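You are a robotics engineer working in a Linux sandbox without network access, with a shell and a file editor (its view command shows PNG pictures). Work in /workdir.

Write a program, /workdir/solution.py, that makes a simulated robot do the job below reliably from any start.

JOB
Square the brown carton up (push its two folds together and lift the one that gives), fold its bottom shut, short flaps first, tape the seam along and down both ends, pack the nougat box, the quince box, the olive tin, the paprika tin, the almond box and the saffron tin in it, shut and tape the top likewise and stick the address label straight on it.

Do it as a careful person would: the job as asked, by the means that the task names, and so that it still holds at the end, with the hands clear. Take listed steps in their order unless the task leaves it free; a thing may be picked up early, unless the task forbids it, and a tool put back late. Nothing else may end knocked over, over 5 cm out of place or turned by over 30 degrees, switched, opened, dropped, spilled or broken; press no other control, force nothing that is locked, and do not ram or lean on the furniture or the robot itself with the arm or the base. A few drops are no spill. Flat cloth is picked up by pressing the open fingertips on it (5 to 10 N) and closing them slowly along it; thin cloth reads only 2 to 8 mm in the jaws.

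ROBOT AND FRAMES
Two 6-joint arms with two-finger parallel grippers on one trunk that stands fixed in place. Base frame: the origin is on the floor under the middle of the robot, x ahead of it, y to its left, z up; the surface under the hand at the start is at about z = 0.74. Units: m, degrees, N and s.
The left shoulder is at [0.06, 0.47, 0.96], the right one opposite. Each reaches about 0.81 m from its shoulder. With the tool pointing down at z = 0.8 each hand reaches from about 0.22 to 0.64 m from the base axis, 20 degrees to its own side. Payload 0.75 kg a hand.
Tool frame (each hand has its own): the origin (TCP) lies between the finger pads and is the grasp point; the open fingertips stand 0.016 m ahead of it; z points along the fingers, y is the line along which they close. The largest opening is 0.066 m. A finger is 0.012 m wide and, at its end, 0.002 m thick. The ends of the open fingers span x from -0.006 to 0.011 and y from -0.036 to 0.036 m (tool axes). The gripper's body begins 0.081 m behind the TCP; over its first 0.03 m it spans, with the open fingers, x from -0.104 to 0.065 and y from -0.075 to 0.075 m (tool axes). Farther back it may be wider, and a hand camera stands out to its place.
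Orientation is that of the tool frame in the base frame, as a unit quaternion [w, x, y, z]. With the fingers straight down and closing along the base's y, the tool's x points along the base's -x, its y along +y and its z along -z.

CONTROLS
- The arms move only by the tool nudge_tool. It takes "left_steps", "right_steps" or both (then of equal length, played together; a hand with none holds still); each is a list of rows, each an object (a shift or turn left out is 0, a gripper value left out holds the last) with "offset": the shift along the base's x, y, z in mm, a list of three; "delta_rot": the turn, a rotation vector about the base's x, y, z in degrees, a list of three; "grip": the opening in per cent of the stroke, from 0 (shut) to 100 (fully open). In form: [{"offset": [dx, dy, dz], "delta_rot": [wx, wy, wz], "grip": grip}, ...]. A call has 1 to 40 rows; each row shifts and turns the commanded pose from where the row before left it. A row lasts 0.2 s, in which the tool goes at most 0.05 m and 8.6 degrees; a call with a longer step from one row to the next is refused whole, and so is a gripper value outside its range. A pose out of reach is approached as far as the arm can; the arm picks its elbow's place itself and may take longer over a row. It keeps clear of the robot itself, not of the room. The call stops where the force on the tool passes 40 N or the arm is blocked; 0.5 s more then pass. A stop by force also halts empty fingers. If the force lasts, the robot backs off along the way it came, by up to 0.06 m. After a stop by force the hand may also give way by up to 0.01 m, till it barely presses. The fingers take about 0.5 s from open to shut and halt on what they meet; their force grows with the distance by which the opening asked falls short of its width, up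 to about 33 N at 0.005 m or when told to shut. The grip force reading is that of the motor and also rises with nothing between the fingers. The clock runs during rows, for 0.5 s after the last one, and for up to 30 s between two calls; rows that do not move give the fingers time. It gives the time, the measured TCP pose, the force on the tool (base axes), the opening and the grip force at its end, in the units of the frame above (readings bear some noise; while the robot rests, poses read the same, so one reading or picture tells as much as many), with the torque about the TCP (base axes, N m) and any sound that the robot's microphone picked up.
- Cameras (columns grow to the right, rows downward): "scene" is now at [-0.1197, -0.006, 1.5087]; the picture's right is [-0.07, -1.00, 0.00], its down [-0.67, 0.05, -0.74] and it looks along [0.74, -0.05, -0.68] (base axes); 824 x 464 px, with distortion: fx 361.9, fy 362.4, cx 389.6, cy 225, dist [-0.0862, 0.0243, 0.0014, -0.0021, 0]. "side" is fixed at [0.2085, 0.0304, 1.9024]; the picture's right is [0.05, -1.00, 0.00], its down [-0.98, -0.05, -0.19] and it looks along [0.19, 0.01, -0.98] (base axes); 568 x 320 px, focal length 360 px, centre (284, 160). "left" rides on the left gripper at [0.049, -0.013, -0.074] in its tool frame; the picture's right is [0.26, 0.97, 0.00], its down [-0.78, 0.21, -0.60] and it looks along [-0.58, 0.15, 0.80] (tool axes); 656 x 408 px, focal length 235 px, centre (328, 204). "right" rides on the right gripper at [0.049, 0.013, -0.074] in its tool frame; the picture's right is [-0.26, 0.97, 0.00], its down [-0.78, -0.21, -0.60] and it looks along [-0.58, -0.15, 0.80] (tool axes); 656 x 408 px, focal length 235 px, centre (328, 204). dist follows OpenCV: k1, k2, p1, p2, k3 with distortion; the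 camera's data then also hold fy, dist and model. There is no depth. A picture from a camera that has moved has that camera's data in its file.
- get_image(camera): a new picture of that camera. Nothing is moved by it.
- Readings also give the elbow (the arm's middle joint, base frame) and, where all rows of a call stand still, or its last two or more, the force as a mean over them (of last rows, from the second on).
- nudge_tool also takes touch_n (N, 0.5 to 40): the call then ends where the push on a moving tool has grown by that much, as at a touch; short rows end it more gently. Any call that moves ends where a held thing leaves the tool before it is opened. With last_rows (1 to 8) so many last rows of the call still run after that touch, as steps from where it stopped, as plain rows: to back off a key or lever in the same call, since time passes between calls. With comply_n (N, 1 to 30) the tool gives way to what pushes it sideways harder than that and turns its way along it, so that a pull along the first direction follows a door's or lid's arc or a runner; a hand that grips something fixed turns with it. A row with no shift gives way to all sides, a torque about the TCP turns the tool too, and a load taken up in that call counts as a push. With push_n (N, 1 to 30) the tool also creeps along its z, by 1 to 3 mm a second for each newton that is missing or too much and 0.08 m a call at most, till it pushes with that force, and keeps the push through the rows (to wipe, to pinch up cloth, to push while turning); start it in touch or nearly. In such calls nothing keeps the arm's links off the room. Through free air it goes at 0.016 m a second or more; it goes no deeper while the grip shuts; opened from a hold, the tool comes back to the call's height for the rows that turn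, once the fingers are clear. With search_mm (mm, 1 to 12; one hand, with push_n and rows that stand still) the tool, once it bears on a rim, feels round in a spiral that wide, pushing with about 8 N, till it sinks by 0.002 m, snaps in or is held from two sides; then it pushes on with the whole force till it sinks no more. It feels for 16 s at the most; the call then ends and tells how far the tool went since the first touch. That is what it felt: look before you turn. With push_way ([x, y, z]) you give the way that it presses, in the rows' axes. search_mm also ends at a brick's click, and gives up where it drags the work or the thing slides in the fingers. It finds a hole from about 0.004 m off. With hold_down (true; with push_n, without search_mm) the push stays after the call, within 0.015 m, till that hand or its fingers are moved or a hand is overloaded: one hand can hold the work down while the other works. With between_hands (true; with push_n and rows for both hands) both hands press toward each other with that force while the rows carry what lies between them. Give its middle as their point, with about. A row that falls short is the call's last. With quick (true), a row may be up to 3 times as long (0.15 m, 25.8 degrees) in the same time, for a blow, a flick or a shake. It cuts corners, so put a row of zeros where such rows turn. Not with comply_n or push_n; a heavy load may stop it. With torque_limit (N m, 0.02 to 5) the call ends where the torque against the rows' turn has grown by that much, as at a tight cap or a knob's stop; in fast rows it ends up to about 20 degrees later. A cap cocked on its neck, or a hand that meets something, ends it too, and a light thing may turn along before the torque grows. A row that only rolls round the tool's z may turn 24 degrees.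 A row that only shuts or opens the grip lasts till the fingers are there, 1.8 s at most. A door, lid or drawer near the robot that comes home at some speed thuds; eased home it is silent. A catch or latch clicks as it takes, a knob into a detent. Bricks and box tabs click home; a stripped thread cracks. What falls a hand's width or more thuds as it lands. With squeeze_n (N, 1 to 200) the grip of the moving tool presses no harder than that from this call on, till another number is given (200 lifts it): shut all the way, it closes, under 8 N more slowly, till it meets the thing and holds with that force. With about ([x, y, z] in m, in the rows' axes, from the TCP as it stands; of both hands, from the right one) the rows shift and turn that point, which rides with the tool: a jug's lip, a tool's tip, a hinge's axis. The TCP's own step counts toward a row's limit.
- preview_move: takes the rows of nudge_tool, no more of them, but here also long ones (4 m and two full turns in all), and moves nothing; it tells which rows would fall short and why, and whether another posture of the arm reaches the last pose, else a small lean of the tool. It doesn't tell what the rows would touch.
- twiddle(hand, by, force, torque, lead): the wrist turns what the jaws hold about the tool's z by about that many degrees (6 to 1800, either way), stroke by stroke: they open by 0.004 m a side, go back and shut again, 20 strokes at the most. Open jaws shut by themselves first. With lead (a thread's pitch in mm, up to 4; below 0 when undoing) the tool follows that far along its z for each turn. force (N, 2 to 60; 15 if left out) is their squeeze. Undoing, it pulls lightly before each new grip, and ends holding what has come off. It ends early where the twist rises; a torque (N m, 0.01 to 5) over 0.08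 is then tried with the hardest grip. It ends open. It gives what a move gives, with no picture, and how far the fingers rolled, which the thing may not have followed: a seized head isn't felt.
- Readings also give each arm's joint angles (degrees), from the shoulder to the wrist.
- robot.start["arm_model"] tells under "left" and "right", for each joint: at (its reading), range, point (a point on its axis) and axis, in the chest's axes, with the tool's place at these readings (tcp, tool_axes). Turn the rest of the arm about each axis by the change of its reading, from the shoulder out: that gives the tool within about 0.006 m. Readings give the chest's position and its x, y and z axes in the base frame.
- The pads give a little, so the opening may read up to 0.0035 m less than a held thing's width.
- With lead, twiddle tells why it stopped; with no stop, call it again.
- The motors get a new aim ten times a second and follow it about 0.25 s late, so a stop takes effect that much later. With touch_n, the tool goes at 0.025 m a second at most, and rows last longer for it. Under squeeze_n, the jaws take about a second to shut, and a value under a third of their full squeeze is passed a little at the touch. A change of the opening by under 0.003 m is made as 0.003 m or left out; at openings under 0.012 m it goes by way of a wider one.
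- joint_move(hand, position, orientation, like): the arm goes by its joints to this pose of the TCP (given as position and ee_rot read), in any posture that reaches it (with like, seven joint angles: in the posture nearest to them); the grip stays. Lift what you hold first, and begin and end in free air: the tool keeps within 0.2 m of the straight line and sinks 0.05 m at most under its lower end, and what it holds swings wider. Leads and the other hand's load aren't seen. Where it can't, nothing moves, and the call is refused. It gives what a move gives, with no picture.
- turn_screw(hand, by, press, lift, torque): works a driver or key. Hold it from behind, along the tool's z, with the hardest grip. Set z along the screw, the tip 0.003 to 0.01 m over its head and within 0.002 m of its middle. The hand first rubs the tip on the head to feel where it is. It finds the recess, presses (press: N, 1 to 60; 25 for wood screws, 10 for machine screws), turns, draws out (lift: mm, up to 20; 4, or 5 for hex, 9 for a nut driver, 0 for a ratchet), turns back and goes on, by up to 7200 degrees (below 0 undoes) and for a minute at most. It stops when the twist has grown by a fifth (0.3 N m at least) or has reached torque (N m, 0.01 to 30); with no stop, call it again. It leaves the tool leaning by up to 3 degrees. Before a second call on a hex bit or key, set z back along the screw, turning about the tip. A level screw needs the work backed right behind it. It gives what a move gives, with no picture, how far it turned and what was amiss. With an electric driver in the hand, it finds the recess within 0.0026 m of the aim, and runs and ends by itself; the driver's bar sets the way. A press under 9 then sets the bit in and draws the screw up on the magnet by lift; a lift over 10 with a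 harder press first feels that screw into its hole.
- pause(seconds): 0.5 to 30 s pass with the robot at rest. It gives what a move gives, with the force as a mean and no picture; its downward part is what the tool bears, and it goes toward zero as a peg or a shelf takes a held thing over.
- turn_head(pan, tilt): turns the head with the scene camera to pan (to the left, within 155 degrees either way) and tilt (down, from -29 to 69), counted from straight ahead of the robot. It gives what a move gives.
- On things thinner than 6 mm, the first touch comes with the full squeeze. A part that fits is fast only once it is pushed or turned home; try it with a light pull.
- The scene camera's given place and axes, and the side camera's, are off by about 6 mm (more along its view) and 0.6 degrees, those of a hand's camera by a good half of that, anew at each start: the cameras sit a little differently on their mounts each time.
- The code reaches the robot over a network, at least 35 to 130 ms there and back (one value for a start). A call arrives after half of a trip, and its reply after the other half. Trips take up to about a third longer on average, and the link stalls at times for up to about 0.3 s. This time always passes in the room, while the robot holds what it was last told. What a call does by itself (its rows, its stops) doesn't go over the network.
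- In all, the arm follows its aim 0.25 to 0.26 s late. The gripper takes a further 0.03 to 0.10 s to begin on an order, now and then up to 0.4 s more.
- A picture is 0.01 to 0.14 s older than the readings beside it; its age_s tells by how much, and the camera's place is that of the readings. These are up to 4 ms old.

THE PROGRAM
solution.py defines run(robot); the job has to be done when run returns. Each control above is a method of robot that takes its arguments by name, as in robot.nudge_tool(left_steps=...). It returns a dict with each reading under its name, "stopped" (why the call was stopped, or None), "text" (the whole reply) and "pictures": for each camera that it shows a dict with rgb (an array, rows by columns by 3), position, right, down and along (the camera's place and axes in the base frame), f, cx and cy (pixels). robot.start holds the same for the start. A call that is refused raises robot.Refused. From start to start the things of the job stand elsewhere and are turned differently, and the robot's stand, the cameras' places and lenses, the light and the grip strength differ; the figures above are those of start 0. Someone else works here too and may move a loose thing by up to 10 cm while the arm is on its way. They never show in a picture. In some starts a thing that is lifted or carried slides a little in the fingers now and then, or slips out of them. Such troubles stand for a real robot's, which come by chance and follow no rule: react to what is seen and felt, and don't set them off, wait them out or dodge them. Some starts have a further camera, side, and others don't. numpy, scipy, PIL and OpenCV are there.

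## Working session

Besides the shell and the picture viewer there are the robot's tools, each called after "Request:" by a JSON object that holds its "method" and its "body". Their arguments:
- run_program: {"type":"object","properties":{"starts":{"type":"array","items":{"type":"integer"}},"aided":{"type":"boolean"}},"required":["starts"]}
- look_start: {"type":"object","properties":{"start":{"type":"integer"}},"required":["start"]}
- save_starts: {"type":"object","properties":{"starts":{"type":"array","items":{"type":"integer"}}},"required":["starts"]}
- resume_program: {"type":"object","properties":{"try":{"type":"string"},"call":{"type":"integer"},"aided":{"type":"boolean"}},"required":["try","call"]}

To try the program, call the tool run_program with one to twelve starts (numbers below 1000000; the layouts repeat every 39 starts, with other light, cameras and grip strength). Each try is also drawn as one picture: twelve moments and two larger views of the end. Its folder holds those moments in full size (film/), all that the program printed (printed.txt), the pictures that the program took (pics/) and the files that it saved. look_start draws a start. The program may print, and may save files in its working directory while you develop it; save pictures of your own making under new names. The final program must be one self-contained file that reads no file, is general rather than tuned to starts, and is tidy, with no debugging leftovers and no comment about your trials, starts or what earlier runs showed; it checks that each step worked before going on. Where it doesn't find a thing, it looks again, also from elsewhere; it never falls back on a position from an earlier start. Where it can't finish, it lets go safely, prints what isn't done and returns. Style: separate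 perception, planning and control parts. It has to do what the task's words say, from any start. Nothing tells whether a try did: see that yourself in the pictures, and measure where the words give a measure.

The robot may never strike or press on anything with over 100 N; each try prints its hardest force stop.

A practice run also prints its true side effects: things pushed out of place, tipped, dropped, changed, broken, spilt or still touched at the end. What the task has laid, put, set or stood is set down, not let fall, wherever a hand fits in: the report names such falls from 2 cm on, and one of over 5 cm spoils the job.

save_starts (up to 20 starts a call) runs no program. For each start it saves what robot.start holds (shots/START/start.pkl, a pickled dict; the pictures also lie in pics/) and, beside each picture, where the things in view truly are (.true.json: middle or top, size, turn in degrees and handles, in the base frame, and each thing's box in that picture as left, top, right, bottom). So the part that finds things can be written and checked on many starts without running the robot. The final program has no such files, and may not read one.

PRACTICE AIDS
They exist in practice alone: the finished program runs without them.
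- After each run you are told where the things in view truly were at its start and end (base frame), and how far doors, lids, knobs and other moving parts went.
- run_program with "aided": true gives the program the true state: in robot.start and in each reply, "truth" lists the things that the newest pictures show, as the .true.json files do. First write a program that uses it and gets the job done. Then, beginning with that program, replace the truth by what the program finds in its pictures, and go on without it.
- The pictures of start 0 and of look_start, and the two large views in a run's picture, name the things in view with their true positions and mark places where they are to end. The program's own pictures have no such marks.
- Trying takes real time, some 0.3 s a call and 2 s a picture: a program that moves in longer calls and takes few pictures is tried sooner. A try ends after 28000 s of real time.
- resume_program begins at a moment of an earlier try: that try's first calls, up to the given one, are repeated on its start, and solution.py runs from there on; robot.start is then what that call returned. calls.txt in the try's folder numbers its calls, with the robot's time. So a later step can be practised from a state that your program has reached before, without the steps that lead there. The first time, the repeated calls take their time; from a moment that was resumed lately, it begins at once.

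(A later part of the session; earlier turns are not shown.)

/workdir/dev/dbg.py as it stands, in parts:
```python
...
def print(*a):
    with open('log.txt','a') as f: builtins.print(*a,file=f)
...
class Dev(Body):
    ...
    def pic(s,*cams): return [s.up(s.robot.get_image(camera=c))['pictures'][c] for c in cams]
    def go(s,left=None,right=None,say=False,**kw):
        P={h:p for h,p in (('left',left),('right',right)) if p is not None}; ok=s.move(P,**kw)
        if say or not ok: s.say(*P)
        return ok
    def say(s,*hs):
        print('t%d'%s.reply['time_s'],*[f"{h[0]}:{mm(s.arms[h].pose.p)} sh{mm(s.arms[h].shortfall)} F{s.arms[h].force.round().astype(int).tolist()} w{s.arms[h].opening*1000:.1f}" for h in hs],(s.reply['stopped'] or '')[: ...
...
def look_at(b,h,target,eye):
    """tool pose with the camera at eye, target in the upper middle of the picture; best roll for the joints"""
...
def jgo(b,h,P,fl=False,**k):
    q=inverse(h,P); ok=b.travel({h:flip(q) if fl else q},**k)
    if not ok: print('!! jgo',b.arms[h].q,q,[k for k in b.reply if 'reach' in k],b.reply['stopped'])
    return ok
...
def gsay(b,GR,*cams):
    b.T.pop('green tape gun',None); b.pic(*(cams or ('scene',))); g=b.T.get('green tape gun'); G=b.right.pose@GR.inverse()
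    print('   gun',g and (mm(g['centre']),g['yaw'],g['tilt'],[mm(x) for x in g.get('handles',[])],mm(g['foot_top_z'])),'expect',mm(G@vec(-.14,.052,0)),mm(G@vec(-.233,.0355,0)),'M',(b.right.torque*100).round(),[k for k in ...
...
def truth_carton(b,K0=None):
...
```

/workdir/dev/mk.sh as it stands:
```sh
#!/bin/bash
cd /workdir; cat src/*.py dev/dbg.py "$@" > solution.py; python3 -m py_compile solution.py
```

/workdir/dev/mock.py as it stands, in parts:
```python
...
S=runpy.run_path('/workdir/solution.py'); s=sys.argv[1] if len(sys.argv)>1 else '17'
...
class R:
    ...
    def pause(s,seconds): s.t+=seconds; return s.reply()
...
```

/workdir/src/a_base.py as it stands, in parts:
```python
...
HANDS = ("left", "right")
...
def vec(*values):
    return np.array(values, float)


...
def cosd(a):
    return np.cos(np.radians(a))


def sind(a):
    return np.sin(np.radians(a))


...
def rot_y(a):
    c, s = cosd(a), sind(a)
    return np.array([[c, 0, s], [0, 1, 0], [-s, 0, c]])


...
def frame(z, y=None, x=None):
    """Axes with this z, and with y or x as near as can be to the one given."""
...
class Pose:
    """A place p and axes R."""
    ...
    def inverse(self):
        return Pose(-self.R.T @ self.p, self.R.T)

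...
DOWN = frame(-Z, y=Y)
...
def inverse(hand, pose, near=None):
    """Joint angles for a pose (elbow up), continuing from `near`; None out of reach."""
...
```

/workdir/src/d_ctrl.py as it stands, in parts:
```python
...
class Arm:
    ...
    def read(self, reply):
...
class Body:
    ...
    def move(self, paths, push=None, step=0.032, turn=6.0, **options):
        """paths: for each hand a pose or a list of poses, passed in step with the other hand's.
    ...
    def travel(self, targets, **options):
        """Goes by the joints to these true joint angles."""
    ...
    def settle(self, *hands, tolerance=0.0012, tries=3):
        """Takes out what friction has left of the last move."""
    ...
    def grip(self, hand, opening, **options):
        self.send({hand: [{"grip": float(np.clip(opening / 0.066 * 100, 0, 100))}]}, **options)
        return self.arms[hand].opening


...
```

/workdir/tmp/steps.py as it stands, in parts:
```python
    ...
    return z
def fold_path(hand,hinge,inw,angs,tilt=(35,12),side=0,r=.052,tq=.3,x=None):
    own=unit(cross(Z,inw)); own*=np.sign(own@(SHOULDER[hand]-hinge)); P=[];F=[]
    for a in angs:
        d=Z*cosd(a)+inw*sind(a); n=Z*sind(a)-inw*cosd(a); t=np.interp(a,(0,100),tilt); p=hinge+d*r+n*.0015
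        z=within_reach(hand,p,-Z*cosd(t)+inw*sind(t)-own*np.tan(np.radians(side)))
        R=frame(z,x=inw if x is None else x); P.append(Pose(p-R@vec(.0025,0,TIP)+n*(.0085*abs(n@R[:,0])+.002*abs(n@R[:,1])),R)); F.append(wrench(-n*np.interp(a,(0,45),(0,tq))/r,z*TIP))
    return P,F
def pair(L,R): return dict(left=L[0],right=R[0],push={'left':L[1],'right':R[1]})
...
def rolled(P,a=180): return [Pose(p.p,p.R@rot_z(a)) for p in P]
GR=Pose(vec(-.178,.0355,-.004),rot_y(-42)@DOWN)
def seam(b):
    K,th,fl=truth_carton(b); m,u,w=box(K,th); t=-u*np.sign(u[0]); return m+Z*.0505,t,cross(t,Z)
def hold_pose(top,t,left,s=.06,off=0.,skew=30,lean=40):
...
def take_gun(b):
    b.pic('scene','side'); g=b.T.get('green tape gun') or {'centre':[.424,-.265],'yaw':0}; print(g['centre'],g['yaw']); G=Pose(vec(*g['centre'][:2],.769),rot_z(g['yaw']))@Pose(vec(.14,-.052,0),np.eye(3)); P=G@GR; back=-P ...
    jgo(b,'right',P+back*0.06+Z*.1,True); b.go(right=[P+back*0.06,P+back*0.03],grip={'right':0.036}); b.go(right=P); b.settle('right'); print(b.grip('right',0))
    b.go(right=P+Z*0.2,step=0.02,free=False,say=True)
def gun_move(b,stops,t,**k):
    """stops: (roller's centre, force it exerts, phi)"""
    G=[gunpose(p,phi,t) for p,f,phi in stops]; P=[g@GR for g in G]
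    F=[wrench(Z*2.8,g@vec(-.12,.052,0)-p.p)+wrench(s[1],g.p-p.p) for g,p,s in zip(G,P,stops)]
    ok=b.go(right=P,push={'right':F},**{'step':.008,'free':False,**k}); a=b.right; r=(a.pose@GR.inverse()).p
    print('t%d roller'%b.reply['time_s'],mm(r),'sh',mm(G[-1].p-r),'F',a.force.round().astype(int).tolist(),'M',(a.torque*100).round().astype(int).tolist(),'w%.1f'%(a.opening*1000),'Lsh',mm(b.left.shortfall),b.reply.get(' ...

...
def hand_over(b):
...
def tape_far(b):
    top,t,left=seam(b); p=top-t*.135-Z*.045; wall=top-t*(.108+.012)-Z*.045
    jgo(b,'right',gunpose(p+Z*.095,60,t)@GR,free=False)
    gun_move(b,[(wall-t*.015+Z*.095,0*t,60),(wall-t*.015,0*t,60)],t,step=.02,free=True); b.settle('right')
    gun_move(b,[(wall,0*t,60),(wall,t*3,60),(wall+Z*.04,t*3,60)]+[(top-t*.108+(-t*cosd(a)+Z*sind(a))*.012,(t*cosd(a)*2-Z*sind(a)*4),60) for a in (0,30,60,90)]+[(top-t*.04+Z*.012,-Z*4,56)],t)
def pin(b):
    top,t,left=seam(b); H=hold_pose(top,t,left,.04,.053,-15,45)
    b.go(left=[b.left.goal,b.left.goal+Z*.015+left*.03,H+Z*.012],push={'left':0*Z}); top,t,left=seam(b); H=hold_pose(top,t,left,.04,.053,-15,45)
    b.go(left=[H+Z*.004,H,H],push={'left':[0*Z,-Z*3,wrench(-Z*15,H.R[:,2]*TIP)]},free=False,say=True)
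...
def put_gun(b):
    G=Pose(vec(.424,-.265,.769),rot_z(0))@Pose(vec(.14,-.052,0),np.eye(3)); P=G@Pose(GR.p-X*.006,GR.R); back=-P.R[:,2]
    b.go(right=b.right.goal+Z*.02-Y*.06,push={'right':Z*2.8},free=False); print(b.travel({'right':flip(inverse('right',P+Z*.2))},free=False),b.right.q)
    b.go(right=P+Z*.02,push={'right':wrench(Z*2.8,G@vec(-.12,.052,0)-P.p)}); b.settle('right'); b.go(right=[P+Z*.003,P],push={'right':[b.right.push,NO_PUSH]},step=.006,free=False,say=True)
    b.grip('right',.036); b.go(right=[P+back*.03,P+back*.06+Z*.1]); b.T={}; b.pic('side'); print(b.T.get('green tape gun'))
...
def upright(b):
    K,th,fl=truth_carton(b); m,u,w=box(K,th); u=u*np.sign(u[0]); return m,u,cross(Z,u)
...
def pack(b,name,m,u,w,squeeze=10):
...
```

```bash
cd /workdir && grep -v '^choose\|^(' $(ls -d runs/* | tail -1)/log.txt | cut -c1-130
```

```text
   K mid [397, 5, 790] u 29 v [-0.0, 0.0, 1.0] th 87.2 bt:1 fb:90 ft:1 err 1 8
{'left': array([ 51.8,  19. ,  89.8,   5.5,  46.7, -12.4]), 'right': array([40.9, 39.6, 55.6, 24.8, 80.1, 98.9])}
t398 l:[341, 112, 830] sh[-3, 0, 0] F[-3, 3, 7] w29.9 r:[456, -103, 825] sh[1, -3, 3] F[1, -2, 6] w29.9  
t398 l:[341, 112, 830] sh[-3, 1, 1] F[0, 3, 5] w29.6 r:[455, -103, 821] sh[2, -3, 8] F[4, 3, 4] w30.2  
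   K mid [394, 8, 790] u 28 v [0.0, 0.0, 1.0] th 87.2 bb:90 bt:-128 fb:90 ft:-122 lb:89 rb:89 err 1 8
   K mid [394, 9, 790] u 29 v [-0.0, -0.0, 1.0] th 87.2 bt:-74 fb:90 ft:-71 err 1 8
   K mid [393, 9, 790] u 29 v [0.0, 0.0, 1.0] th 87.2 bt:-74 ft:-71 err 1 5
nougat box 0.0408 8.2
t424 l:[416, 446, 856] sh[-2, 0, 0] F[0, 0, -3] w40.8  
t435 l:[398, 13, 819] sh[0, -3, -1] F[0, -1, 0] w40.8  
t437 l:[440, 34, 785] sh[-2, -1, -3] F[0, 0, 4] w40.8  
   at ([57, -3, 759], np.float64(0.08432830601714159), 0) [55, -4, 760]
   K mid [393, 9, 790] u 29 v [-0.0, 0.0, 1.0] th 87.2 bt:-74 ft:-71 err 1 8
quince box 0.0455 9.3
t453 l:[486, 399, 866] sh[1, -1, 0] F[0, 0, -3] w45.5  
t460 l:[398, 1, 818] sh[0, -3, 0] F[0, 0, 1] w45.5  
t462 l:[400, 1, 782] sh[-1, -3, 1] F[1, 0, 0] w45.5  
   at ([2, -29, 761], np.float64(2.321260160532816), 0) [0, -28, 761]
   K mid [393, 9, 790] u 29 v [-0.0, 0.0, 1.0] th 87.2 bt:-74 ft:-71 err 1 8
olive tin 0.0437 9.2
t477 l:[505, 495, 861] sh[-1, -1, 0] F[0, 0, -3] w43.7  
t487 l:[382, 20, 824] sh[0, -1, 1] F[0, -2, 0] w43.7  
t489 l:[340, -5, 789] sh[1, 1, 0] F[0, -1, -1] w44.2  
   at ([-59, 25, 762], np.float64(4.215631592223161), 0) [-56, 22, 763]
   K mid [393, 10, 790] u 29 v [-0.0, 0.0, 1.0] th 87.2 bt:-74 ft:-71 lt:-1 err 1 8
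paprika tin 0.0356 8.8
t505 l:[559, 351, 873] sh[-1, 0, -2] F[0, 0, -3] w35.6  
t514 l:[378, 36, 823] sh[1, 0, 1] F[0, 0, 2] w35.6  
t516 l:[379, 36, 792] sh[0, 0, -2] F[1, -1, 2] w35.6  
   at ([-1, 37, 764], np.float64(-0.7043872856297781), 0) [0, 37, 764]
   K mid [393, 10, 790] u 29 v [-0.0, 0.0, 1.0] th 87.2 bt:-74 ft:-71 lt:-1 rt:-1 err 1 8
almond box 0.0 17.3
t535 l:[581, 461, 870] sh[-2, -3, -2] F[0, 0, -1] w0.0  
t545 l:[401, -4, 854] sh[0, -1, 1] F[0, -2, 1] w0.0  
t546 l:[402, -4, 820] sh[-1, -1, 0] F[0, -1, 2] w0.0  
   at ([290, 315, 768], np.float64(-37.770547891491304), 0) [0, -28, 796]
   K mid [393, 10, 790] u 29 v [-0.0, 0.0, 1.0] th 87.2 bt:-74 ft:-71 lt:-1 rt:-1 err 1 8
saffron tin 0.0333 8.5
t564 l:[634, 402, 856] sh[1, 0, 0] F[-1, 0, -2] w33.3  
t574 l:[377, 41, 850] sh[-1, -1, -1] F[0, -1, 1] w33.3  
t575 l:[377, 41, 813] sh[0, -1, 1] F[0, 0, 1] w33.3  
   at ([4, 39, 796], np.float64(-2.7705478914913044), 0) [0, 35, 796]
   K mid [393, 10, 790] u 29 v [-0.0, 0.0, 1.0] th 87.2 bt:-74 ft:-71 lt:-1 rt:-1 err 1 8
```

```bash
cd /workdir && python3 - <<'EOF'
s=open('tmp/steps.py').read()
s=s.replace("r=.052,tq=.3,x=None):","r=.052,tq=.3,x=None,a0=0):")
s=s.replace("        R=frame(z,x=inw if x is None else x); P.append(","        if a<-t: n=-(Z*sind(t)+inw*cosd(t)); p=hinge+d*.07+z*(.07-r)+n*.0015\n        R=frame(z,x=inw if x is None else x); P.append(")
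s=s.replace("np.interp(a,(0,45),(0,tq))","np.interp(a,(a0,a0+45),(0,tq))")
s=s.replace("t=-u*np.sign(u[0]); return m+Z*.0505","t=-u*np.sign(u[0]); return m+Z*.0505")
s=s.replace("GR=Pose(vec(-.178,.0355,-.004),rot_y(-42)@DOWN)","GR0=Pose(vec(-.178,.0355,-.004),rot_y(-42)@DOWN); GR=GR0-X*.005")
s=s.replace("np.eye(3)); P=G@GR; back","np.eye(3)); P=G@GR0; back").replace("P=G@Pose(GR.p-X*.006,GR.R)","P=G@GR")
s=s.replace("print(b.grip('right',0))","print(b.grip('right',0,squeeze_n=200))")
s+='''
def short_top(b):
    m,u,w=upright(b)
    def paths(A,tq=.15): return pair(fold_path('left',m+Z*.045+u*.1065,-u,A,(4,2),0,.03,tq,x=u),fold_path('right',m+Z*.045-u*.1065,u,A,(20,15),0,.03,tq,x=u))
    p=paths([0]); S={'left':p['left'][0]+u*.016,'right':p['right'][0]-u*.016}
    q={h:inverse(h,S[h]+Z*.055) for h in HANDS}; print(q); b.travel(q,grip={h:.03 for h in HANDS}); b.move(S); b.settle(*HANDS); b.say(*HANDS)
    b.go(**paths((0,15,30,45,60,75,90,105,120,133)),step=.006,free=False,say=True); b.robot.pause(seconds=8); truth_carton(b)
    b.go(**paths((110,80,60),0),step=.01,free=False); b.move({h:b.arms[h].goal+Z*.06 for h in HANDS}); truth_carton(b)
def long_top(b):
    m,u,w=upright(b); out={'left':w,'right':-w}
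    def paths(A,tq=.3): return pair(*[fold_path(h,m+Z*.049+out[h]*.0715,-out[h],A,(45,35),0,.052,tq,x=out[h],a0=-73) for h in HANDS])
    p=paths([-75]); S={h:p[h][0]+out[h]*.02 for h in HANDS}; B={h:S[h]-S[h].R[:,2]*.035 for h in HANDS}
    q={h:inverse(h,B[h]+Z*.05) for h in HANDS}; print(q); b.travel(q); b.move({h:[B[h],S[h]] for h in HANDS}); b.settle(*HANDS); b.say(*HANDS)
    for A in ((-75,-60,-45,-30),(-15,0,15,30),(50,70,90)): b.go(**paths(A),step=.008,free=False,say=True); truth_carton(b)
def tape_near(b):
    top,t,left=seam(b)
    gun_move(b,[(top+t*.03+Z*.012,-Z*4+t*2,48),(top+t*.108+Z*.012,-Z*4+t*2,40),(top+t*.123+Z*.012,t*2,39),(top+t*.125,t*1-Z*2,38),(top+t*.123-Z*.015,-Z*2,38),(top+t*.12-Z*.02,-Z*2-t*3,38),(top+t*.12-Z*.055,-Z*2-t*3,38)],t); gsay(b,GR,'scene')
    gun_move(b,[(top+t*.135-Z*.05,0*t,42),(top+t*.145-Z*.02,0*t,44),(top+t*.14+Z*.06,0*t,48)],t,step=.015)
'''
open('tmp/steps.py','w').write(s)
EOF
cat > tmp/e.py <<'EOF'
def run(robot):
    b=Dev(robot); m,u,w=upright(b); b.T['almond box']=b.T.get('almond box',{'centre':[.496,.425,.768],'yaw':81}); pack(b,'almond box',m,u,w)
    short_top(b); long_top(b); hand_over(b)
    for i in range(3):
        take_gun(b)
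        if b.right.opening>.015: break
        b.go(right=b.right.goal+Z*.08)
    tape_far(b); pin(b); tape_near(b); b.go(left=[b.left.goal,b.left.goal+Z*.03+Y*.03,b.left.goal+Z*.08+Y*.1],push={'left':0*Z}); put_gun(b); seam(b)
    b.go(right=b.right.goal+Z*.05)
    for eye in (vec(.33,-.41,.97),vec(.30,-.41,.88),vec(.40,-.29,.88)):
        jgo(b,'right',look_at(b,'right',vec(.437,-.415,.815),eye) or b.right.goal); b.pic('right')
    print(b.T.get('address label'))
EOF
tail -1 runs/066_start17/calls.txt; dev/mk.sh tmp/steps.py tmp/e.py && python3 dev/mock.py 17 ".393,.01,29,1" 066 | cut -c1-300; grep -v '^t\|^  ' /tmp/mock/log.txt | cut -c1-150
```

```text
427 579.6 s get_image
mock ok 99 calls 182 s hull {} []
choose left 1 [  6.  39.  73. -13.  68.  90.] 25
almond box 0.0 0
(np.float64(21.586131282228934), array([53.8, 41.5, 46.6,  1.5, 80. , -7.3]))
{'left': array([  40.1,   50.8,   32.9,    4.3,   88.5, -110.8]), 'right': array([  68.3,   13.9,   98.2,  -15.7,   53.3, -132.9])}
{'left': array([ 44.8,  -7.9, 138.9,  65.5,  12.5, -76.6]), 'right': array([  21.3,   40.4,   65.3,   44.8,   84.3, -106.4])}
[[70, 32, 92, -54, 35, 84], [70, 32, 92, 126, -35, -96]]
[0.424, -0.265, 0.769] 0.0
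0.0
[0.424, -0.265, 0.769] 0.0
0.0
[0.424, -0.265, 0.769] 0.0
0.0
True [  46.3  -10.   129.   127.2  -39.5 -100.2]
{'name': 'green tape gun', 'centre': [0.424, -0.265, 0.769], 'yaw': 0.0, 'tilt': 0, 'foot_top_z': [0, 0]}
{'name': 'address label', 'centre': [0.437, -0.415, 0.815], 'size': [0.06, 0.09, 0.0], 'yaw': -90.0, 'tilt': 0, 'foot_top_z': [0.814, 0.816]}
```

```bash
cd /workdir; ls; ls src dev tmp runs | head -150; wc -l src/* dev/*.py tmp/steps.py tmp/e.py
```

```text
__pycache__
dev
pics
runs
shots
solution.py
src
start0
tmp
dev:
ana.py
calfit.py
camfit.py
crop.py
dbg.py
kin.py
lay.py
lib0.py
lib1.py
mk.sh
mock.py
mont.py
p.sh
st.py
top.py
vis0.py

runs:
003_start0
004_start0
005_start11
006_start17
007_start17
008_start17
009_start17
010_start17
011_start17
012_start17
013_start17
014_start17
015_start17
015_start3
016_start17
016_start3
016_start5
017_start17
017_start3
018_start17
019_start17
020_start17
021_start17
022_start17
023_start17
024_start17
025_start17
026_start17
027_start17
028_start17
029_start17
030_start17
031_start17
032_start17
033_start17
034_start17
035_start17
036_start17
037_start17
038_start17
039_start17
040_start17
041_start17
042_start17
043_start17
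044_start17
045_start17
046_start17
047_start17
048_start17
049_start17
050_start17
051_start17
052_start17
053_start17
054_start17
055_start17
056_start17
057_start17
058_start17
059_start17
060_start17
061_start17
062_start17
063_start17
064_start17
065_start17
066_start17

src:
a_base.py
d_ctrl.py

tmp:
a.png
b.png
c.png
cal_017_start17_left.pkl
cal_017_start17_right.pkl
cal_017_start3_left.pkl
cal_017_start3_right.pkl
e.py
f.py
f2.py
k.py
k2.py
k3.py
m0.png
m1.png
ov_left.png
ov_right.png
scan.py
scan2.py
steps.py
sum.py
  206 src/a_base.py
  246 src/d_ctrl.py
   13 dev/ana.py
   59 dev/calfit.py
   27 dev/camfit.py
   12 dev/crop.py
   94 dev/dbg.py
   36 dev/kin.py
   10 dev/lay.py
   35 dev/lib0.py
   85 dev/lib1.py
   43 dev/mock.py
   13 dev/mont.py
    5 dev/st.py
   19 dev/top.py
   36 dev/vis0.py
  193 tmp/steps.py
   12 tmp/e.py
 1144 total
```

```bash
cd /workdir; cat src/a_base.py src/d_ctrl.py
```

```text
"""Squares a flat carton up, shuts and tapes it, packs it, and labels it, with two soft arms."""
import itertools

import cv2
import numpy as np
from scipy.ndimage import map_coordinates
from scipy.optimize import least_squares
from scipy.spatial.transform import Rotation

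# ======================================================================================
# Geometry and the arms' kinematics (metres and degrees)
# ======================================================================================

X, Y, Z = np.eye(3)
HANDS = ("left", "right")


class Failure(Exception):
    """A step cannot be done."""


def vec(*values):
    return np.array(values, float)


def norm(v):
    return float(np.linalg.norm(v))


def unit(v):
    return np.asarray(v, float) / max(norm(v), 1e-12)


def cross(a, b):
    return vec(a[1] * b[2] - a[2] * b[1], a[2] * b[0] - a[0] * b[2], a[0] * b[1] - a[1] * b[0])


def cosd(a):
    return np.cos(np.radians(a))


def sind(a):
    return np.sin(np.radians(a))


def atan2d(y, x):
    return np.degrees(np.arctan2(y, x))


def wrap(a, period=360.0):
    return (a + period / 2) % period - period / 2


def heading(yaw):
    return vec(cosd(yaw), sind(yaw), 0)


def rot_x(a):
    c, s = cosd(a), sind(a)
    return np.array([[1, 0, 0], [0, c, -s], [0, s, c]])


def rot_y(a):
    c, s = cosd(a), sind(a)
    return np.array([[c, 0, s], [0, 1, 0], [-s, 0, c]])


def rot_z(a):
    c, s = cosd(a), sind(a)
    return np.array([[c, -s, 0], [s, c, 0], [0, 0, 1]])


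def from_rotvec(w):
    return Rotation.from_rotvec(np.radians(w)).as_matrix()


def to_rotvec(R):
    return np.degrees(Rotation.from_matrix(R).as_rotvec())


def rot(axis, angle):
    return from_rotvec(unit(axis) * angle)


def frame(z, y=None, x=None):
    """Axes with this z, and with y or x as near as can be to the one given."""
    z = unit(z)
    if y is not None:
        y = unit(y - z * (y @ z))
        return np.column_stack([cross(y, z), y, z])
    x = unit(x - z * (x @ z))
    return np.column_stack([x, cross(z, x), z])


class Pose:
    """A place p and axes R."""

    def __init__(self, p, R):
        self.p, self.R = np.asarray(p, float), R

    def __matmul__(self, other):
        if isinstance(other, Pose):
            return Pose(self.p + self.R @ other.p, self.R @ other.R)
        return np.asarray(other, float) @ self.R.T + self.p

    def __add__(self, shift):
        return Pose(self.p + shift, self.R)

    def __sub__(self, shift):
        return Pose(self.p - shift, self.R)

    def inverse(self):
        return Pose(-self.R.T @ self.p, self.R.T)

    def turned(self, R, about):
        return Pose(about + R @ (self.p - about), R @ self.R)

    def gap(self, other):
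        return norm(other.p - self.p), norm(to_rotvec(other.R @ self.R.T))

    def towards(self, other, part):
        turn = from_rotvec(to_rotvec(other.R @ self.R.T) * part)
        return Pose(self.p + (other.p - self.p) * part, turn @ self.R)


UPPER_ARM, FOREARM, HAND_LENGTH, ELBOW_SKEW = 0.3058, 0.300, 0.1997, 11.28
SHOULDER = {"left": vec(0.06, 0.47, 0.96), "right": vec(0.06, -0.47, 0.96)}
MIRROR = {"left": -1, "right": 1}
JOINT_RANGE = np.array([[-175, 175], [-104, 70], [2, 178], [-175, 175], [-105, 126], [-175, 175]], float)
WRIST_TO_TOOL = np.array([[0, 0, 1], [0, 1, 0], [-1, 0, 0]], float)
TIP = 0.016
DOWN = frame(-Z, y=Y)


def arm_chain(hand, q):
    """The tool's pose, the elbow, the wrist and the six joint axes."""
    m = MIRROR[hand]
    R1 = rot_z(m * q[0])
    R2 = R1 @ rot_y(q[1] + ELBOW_SKEW - 90)
    R3 = R2 @ rot_y(q[2] - ELBOW_SKEW)
    R4 = R3 @ rot_x(m * q[3])
    R6 = R4 @ rot_y(q[4]) @ rot_x(m * q[5])
    elbow = SHOULDER[hand] + R2[:, 0] * UPPER_ARM
    wrist = elbow + R3[:, 0] * FOREARM
    axes = np.array([m * Z, R1[:, 1], R1[:, 1], m * R3[:, 0], R4[:, 1], m * R6[:, 0]])
    return Pose(wrist + R6[:, 0] * HAND_LENGTH, R6 @ WRIST_TO_TOOL), elbow, wrist, axes


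def forward(hand, q):
    return arm_chain(hand, q)[0]


def inverse(hand, pose, near=None):
    """Joint angles for a pose (elbow up), continuing from `near`; None out of reach."""
    m = MIRROR[hand]
    d = pose.p - pose.R[:, 2] * HAND_LENGTH - SHOULDER[hand]
    span = norm(d)
    if not 0.1 < span < UPPER_ARM + FOREARM - 1e-4:
        return None
    swing = atan2d(d[1], d[0])
    bend = np.degrees(np.arccos((span ** 2 - UPPER_ARM ** 2 - FOREARM ** 2) / (2 * UPPER_ARM * FOREARM)))
    rise = atan2d(d[2], np.hypot(d[0], d[1])) + atan2d(FOREARM * sind(bend), UPPER_ARM + FOREARM * cosd(bend))
    M = (rot_z(swing) @ rot_y(bend - rise)).T @ pose.R @ WRIST_TO_TOOL.T
    q = vec(m * swing, 90 - rise - ELBOW_SKEW, bend + ELBOW_SKEW, m * atan2d(M[1, 0], -M[2, 0]),
            np.degrees(np.arccos(np.clip(M[0, 0], -1, 1))), m * atan2d(M[0, 1], M[0, 2]))
    if near is None:
        return q
    flipped = q * vec(1, 1, 1, 1, -1, 1) + vec(0, 0, 0, 180, 0, 180)
    return min((near + wrap(c - near) for c in (q, flipped)), key=lambda c: norm(c - near))


def flip(q):
    """The wrist's other posture for the same pose."""
    return wrap(q * vec(1, 1, 1, 1, -1, 1) + vec(0, 0, 0, 180, 0, 180))


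def joint_path(hand, start, end):
    """Even steps by the joints."""
    marks = [forward(hand, start + (end - start) * k / 4) for k in range(5)]
    longest = max(max(np.array(m.gap(n)) / (0.036, 6.5)) for m, n in zip(marks, marks[1:]))
    count = int(np.ceil(max(4 * longest, np.abs(end - start).max() / 9, 1e-6)))
    return [start + (end - start) * (k + 1) / count for k in range(count)]


def joint_margin(q):
    if q is None:
        return -99.0
    return float(np.minimum(q - JOINT_RANGE[:, 0], JOINT_RANGE[:, 1] - q).min())


def at_tips(point, R, ahead=TIP):
    """The tool's pose that has the middle between the fingertips at this point."""
    return Pose(point - R[:, 2] * ahead, R)



HAND_HULL = np.array([(x, y, z) for x in (-0.104, 0.065) for y in (-0.075, 0.075) for z in (-0.081, -0.111)]
                     + [(x, y, z) for x in (-0.03, 0.03) for y in (-0.03, 0.03) for z in (-0.16, -0.23)]
                     + [(0, y, TIP) for y in (-0.036, 0.036)])
PLATFORM_FRONT, PLATFORM_TOP = 0.185, 0.83


def platform_clearance(pose):
    """How far the hand keeps from the platform that the arms stand on."""
    hull = pose @ HAND_HULL
    return float(np.maximum(hull[:, 0] - PLATFORM_FRONT, hull[:, 2] - PLATFORM_TOP).min())

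# ======================================================================================
# Control: soft arms with friction, aimed so that they come to rest where wanted
# ======================================================================================

FRICTION_BAND = vec(0.27, 0.28, 0.33, 0.17, 0.17, 0.39)
COMPLIANCE = vec(0.8, 0.26, 0.27, 1.0, 0.45, 3.0)  # degrees per N m
ROWS_PER_CALL = 40
WRIST_BEND = 12
NO_PUSH = np.zeros(6)


def wrench(force, lever=(0, 0, 0)):
    """A force that the tool exerts at this offset from the TCP, with its torque."""
    return np.r_[force, cross(lever, force)]


class Arm:
    """What is known of one arm: its readings, their zero errors, and what it was last told."""

    def __init__(self, hand, reply):
        self.hand = hand
        self.zero = np.zeros(6)
        self.read(reply)
        self.resync()

    def read(self, reply):
        h = self.hand
        w, x, y, z = reply[h + "_ee_rot"]
        told = Pose(reply[h + "_position"], Rotation.from_quat([x, y, z, w]).as_matrix())
        coarse = np.delete(np.array(reply[h + "_joint angles"], float), 2)
        fine = inverse(h, told, coarse)
        self.q = fine if fine is not None and np.abs(fine - coarse).max() < 0.15 else coarse
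        self.force = np.array(reply[h + "_ft_force"], float)
        self.torque = np.array(reply[h + "_ft_torque"], float)
        self.opening = reply[h + "_gripper_width"]

    def resync(self):
        """Takes the arm's present place for the one that is wanted."""
        self.wanted = self.q.copy()
        self.way = np.zeros(6)
        self.aim = self.q - self.sag(self.q)
        self.push, self.extra = NO_PUSH, np.zeros(6)
        self.doubt = 1.0

    @property
    def pose(self):
        return forward(self.hand, self.q + self.zero)

    @property
    def goal(self):
        return forward(self.hand, self.wanted + self.zero)

    @property
    def shortfall(self):
        return self.goal.p - self.pose.p

    @property
    def blocked(self):
        """Whether the tool feels more than friction explains."""
        return norm(self.force + self.push[:3]) > 11

    def sag(self, q):
        """How far the arm's weight bends each joint."""
        tool, elbow, wrist, axes = arm_chain(self.hand, q)
        middle = wrist + 0.1 * tool.R[:, 2]
        shoulder = SHOULDER[self.hand]

        def lever(joint, origin, point):
            return cross(axes[joint], point - origin)[2]

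        return -vec(0, 1.9 * lever(1, shoulder, elbow) + 1.7 * lever(1, shoulder, middle),
                    2.0 * lever(2, elbow, middle), 5.3 * lever(3, wrist, middle), 3.0 * lever(4, wrist, middle), 0)

    def give(self, q, push):
        """How far each joint yields while the tool exerts this force and torque."""
        tool, elbow, wrist, axes = arm_chain(self.hand, q)
        origins = (SHOULDER[self.hand], SHOULDER[self.hand], elbow, wrist, wrist, wrist)
        return COMPLIANCE * [axis @ (cross(tool.p - o, push[:3]) + push[3:]) for axis, o in zip(axes, origins)]

    def joints_along(self, poses):
        path, q = [], self.wanted + self.zero
        for pose in poses:
            q = inverse(self.hand, pose, q)
            if joint_margin(q) < -2:
                raise Failure(f"the {self.hand} arm does not reach {pose.p.round(3)}")
            path.append(q - self.zero)
        return path

    def row_to(self, q):
        """The row that brings the joints to q, ahead of them by their friction, sag and load."""
        sag = self.sag(q)
        self.way = np.clip(self.way + (q - self.wanted) / 0.1, -1, 1)
        aim = q - sag + self.way * (FRICTION_BAND + 0.45 * np.abs(sag)) + self.give(q, self.push) + self.extra
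        aim = np.clip(aim, JOINT_RANGE[:, 0] - 1, JOINT_RANGE[:, 1] + 1)
        old, new = forward(self.hand, self.aim), forward(self.hand, aim)
        self.wanted, self.aim = q, aim
        return {"offset": ((new.p - old.p) * 1000).tolist(), "delta_rot": to_rotvec(new.R @ old.R.T).tolist()}

    def learn(self, gain):
        """In free air, what is left between wanted and read tells where the aim truly is."""
        if self.blocked:
            return
        self.aim = self.aim + max(gain, self.doubt) * np.clip(self.q - self.wanted, -3, 3)
        self.doubt *= 0.5


class Body:
    """Moves both arms through true poses."""

    def __init__(self, robot):
        self.robot = robot
        self.arms = {h: Arm(h, robot.start) for h in HANDS}
        self.left, self.right = self.arms["left"], self.arms["right"]
        self.reply = robot.start

    def take(self, reply):
        self.reply = reply
        for arm in self.arms.values():
            arm.read(reply)
        return reply

    def send(self, rows, **options):
        """Plays rows; False if a force or an obstacle stopped them."""
        count = len(next(iter(rows.values())))
        for first in range(0, count, ROWS_PER_CALL):
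            steps = {h + "_steps": r[first:first + ROWS_PER_CALL] for h, r in rows.items()}
            reply = self.take(self.robot.nudge_tool(**steps, **options))
            if reply["stopped"]:
                break
        return self.followed(reply, rows)

    def move(self, paths, push=None, step=0.032, turn=6.0, **options):
        """paths: for each hand a pose or a list of poses, passed in step with the other hand's.

        push: for each hand what the tool is to exert there (likewise one or a list); else it stays.
        """
        def listed(item):
            return item if isinstance(item, list) else [item]

        stops = {h: listed(p) for h, p in paths.items()}
        pushes = {h: [np.r_[f, 0, 0, 0][:6] for f in listed((push or {}).get(h, self.arms[h].push))] for h in paths}
        last = {h: (self.arms[h].goal, self.arms[h].push) for h in paths}
        poses, loads = {h: [] for h in paths}, {h: [] for h in paths}
        for i in range(max(map(len, [*stops.values(), *pushes.values()]))):
            ahead = {h: (stops[h][min(i, len(stops[h]) - 1)], pushes[h][min(i, len(pushes[h]) - 1)]) for h in paths}
            gaps = np.array([(*last[h][0].gap(ahead[h][0]), norm(ahead[h][1] - last[h][1])) for h in paths])
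            count = max(1, int(np.ceil((gaps / (step, turn, 4.0)).max() - 1e-6)))
            for h, part in itertools.product(paths, np.arange(1, count + 1) / count):
                poses[h].append(last[h][0].towards(ahead[h][0], part))
                loads[h].append(last[h][1] + (ahead[h][1] - last[h][1]) * part)
            last = ahead
        return self.play({h: self.arms[h].joints_along(poses[h]) for h in paths}, loads, **options)

    def play(self, joints, loads=None, grip=None, free=True, rest=0, **options):
        """free: the move ends in free air, so that what contact added to the aim is dropped."""
        rows = {h: [] for h in joints}
        for h, path in joints.items():
            arm = self.arms[h]
            for i, q in enumerate(path):
                arm.push = loads[h][i] if loads else arm.push
                arm.extra = arm.extra * (1 - free / min(3 - min(i, 2), len(path) - i))
                rows[h].append(arm.row_to(q))
            rows[h] += [{} for _ in range(rest)]
        rows = within_limits(rows)
        for h, opening in (grip or {}).items():
            rows[h][0]["grip"] = float(np.clip(opening / 0.066 * 100, 0, 100))
        done = self.send(rows, **options)
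        if done and free:
            for h in joints:
                self.arms[h].learn(0.35)
        return done

    def insist(self, *hands, gain=1.0, limit=2.0):
        """Against something springy: leads the aim further by what the joints still lack."""
        for h in hands:
            arm = self.arms[h]
            arm.extra = arm.extra + gain * np.clip(arm.wanted - arm.q, -limit, limit)
        return self.play({h: [self.arms[h].wanted] for h in hands}, free=False)

    def travel(self, targets, **options):
        """Goes by the joints to these true joint angles."""
        ends = {h: q - self.arms[h].zero for h, q in targets.items()}
        for h, end in ends.items():
            start = self.arms[h].wanted
            if start[4] * end[4] < 0:
                middle = start + (end - start) * np.clip(start[4] / (start[4] - end[4]), 0.3, 0.7)
                middle[4] = np.sign(start[4]) * WRIST_BEND
                if not (self.play({h: joint_path(h, start, middle)}) and self.bend_over(h)):
                    return False
        paths = {h: joint_path(h, self.arms[h].wanted, end) for h, end in ends.items()}
        count = max(map(len, paths.values()))
        return self.play({h: path + path[-1:] * (count - len(path)) for h, path in paths.items()}, **options)

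    def bend_over(self, hand):
        """Bends the wrist through straight to its other side, which rows cannot be trusted to do."""
        arm = self.arms[hand]
        arm.row_to(arm.wanted * vec(1, 1, 1, 1, -1, 1))
        aim = forward(hand, arm.aim)
        try:
            reply = self.robot.joint_move(hand=hand, position=aim.p.tolist(), like=np.insert(arm.aim, 2, 0).tolist(),
                                          orientation=np.roll(Rotation.from_matrix(aim.R).as_quat(), 1).tolist())
        except self.robot.Refused:
            arm.resync()
            return False
        return self.followed(self.take(reply), [hand])

    def followed(self, reply, hands):
        """Whether the arms did as told; if not, they go on from where they are."""
        astray = any(abs(self.arms[h].q[3] - self.arms[h].wanted[3]) > 60 for h in hands)
        if not (astray or reply["stopped"] or any("out of reach" in key for key in reply)):
            return True
        for h in hands:
            self.arms[h].resync()
        return False

    def settle(self, *hands, tolerance=0.0012, tries=3):
        """Takes out what friction has left of the last move."""
        for _ in range(tries):
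            rows = {}
            for h in hands:
                arm = self.arms[h]
                if norm(arm.shortfall) > tolerance and not arm.blocked:
                    miss = arm.wanted - arm.q
                    arm.way = np.where(np.abs(miss) > 0.08, np.sign(miss), arm.way)
                    rows[h] = [arm.row_to(arm.wanted)]
            if not rows or not self.send(within_limits(rows)):
                return
            for h in rows:
                self.arms[h].learn(0.7)

    def grip(self, hand, opening, **options):
        self.send({hand: [{"grip": float(np.clip(opening / 0.066 * 100, 0, 100))}]}, **options)
        return self.arms[hand].opening


def within_limits(rows):
    """Splits rows that are longer than the robot allows."""
    out = {h: [] for h in rows}
    for together in zip(*rows.values()):
        size = max(max(norm(r.get("offset", 0)) / 49, norm(r.get("delta_rot", 0)) / 8.4) for r in together)
        parts = max(1, int(np.ceil(size)))
        for h, row in zip(rows, together):
            out[h] += [{key: [x / parts for x in value] for key, value in row.items()} for _ in range(parts)]
    return out
```

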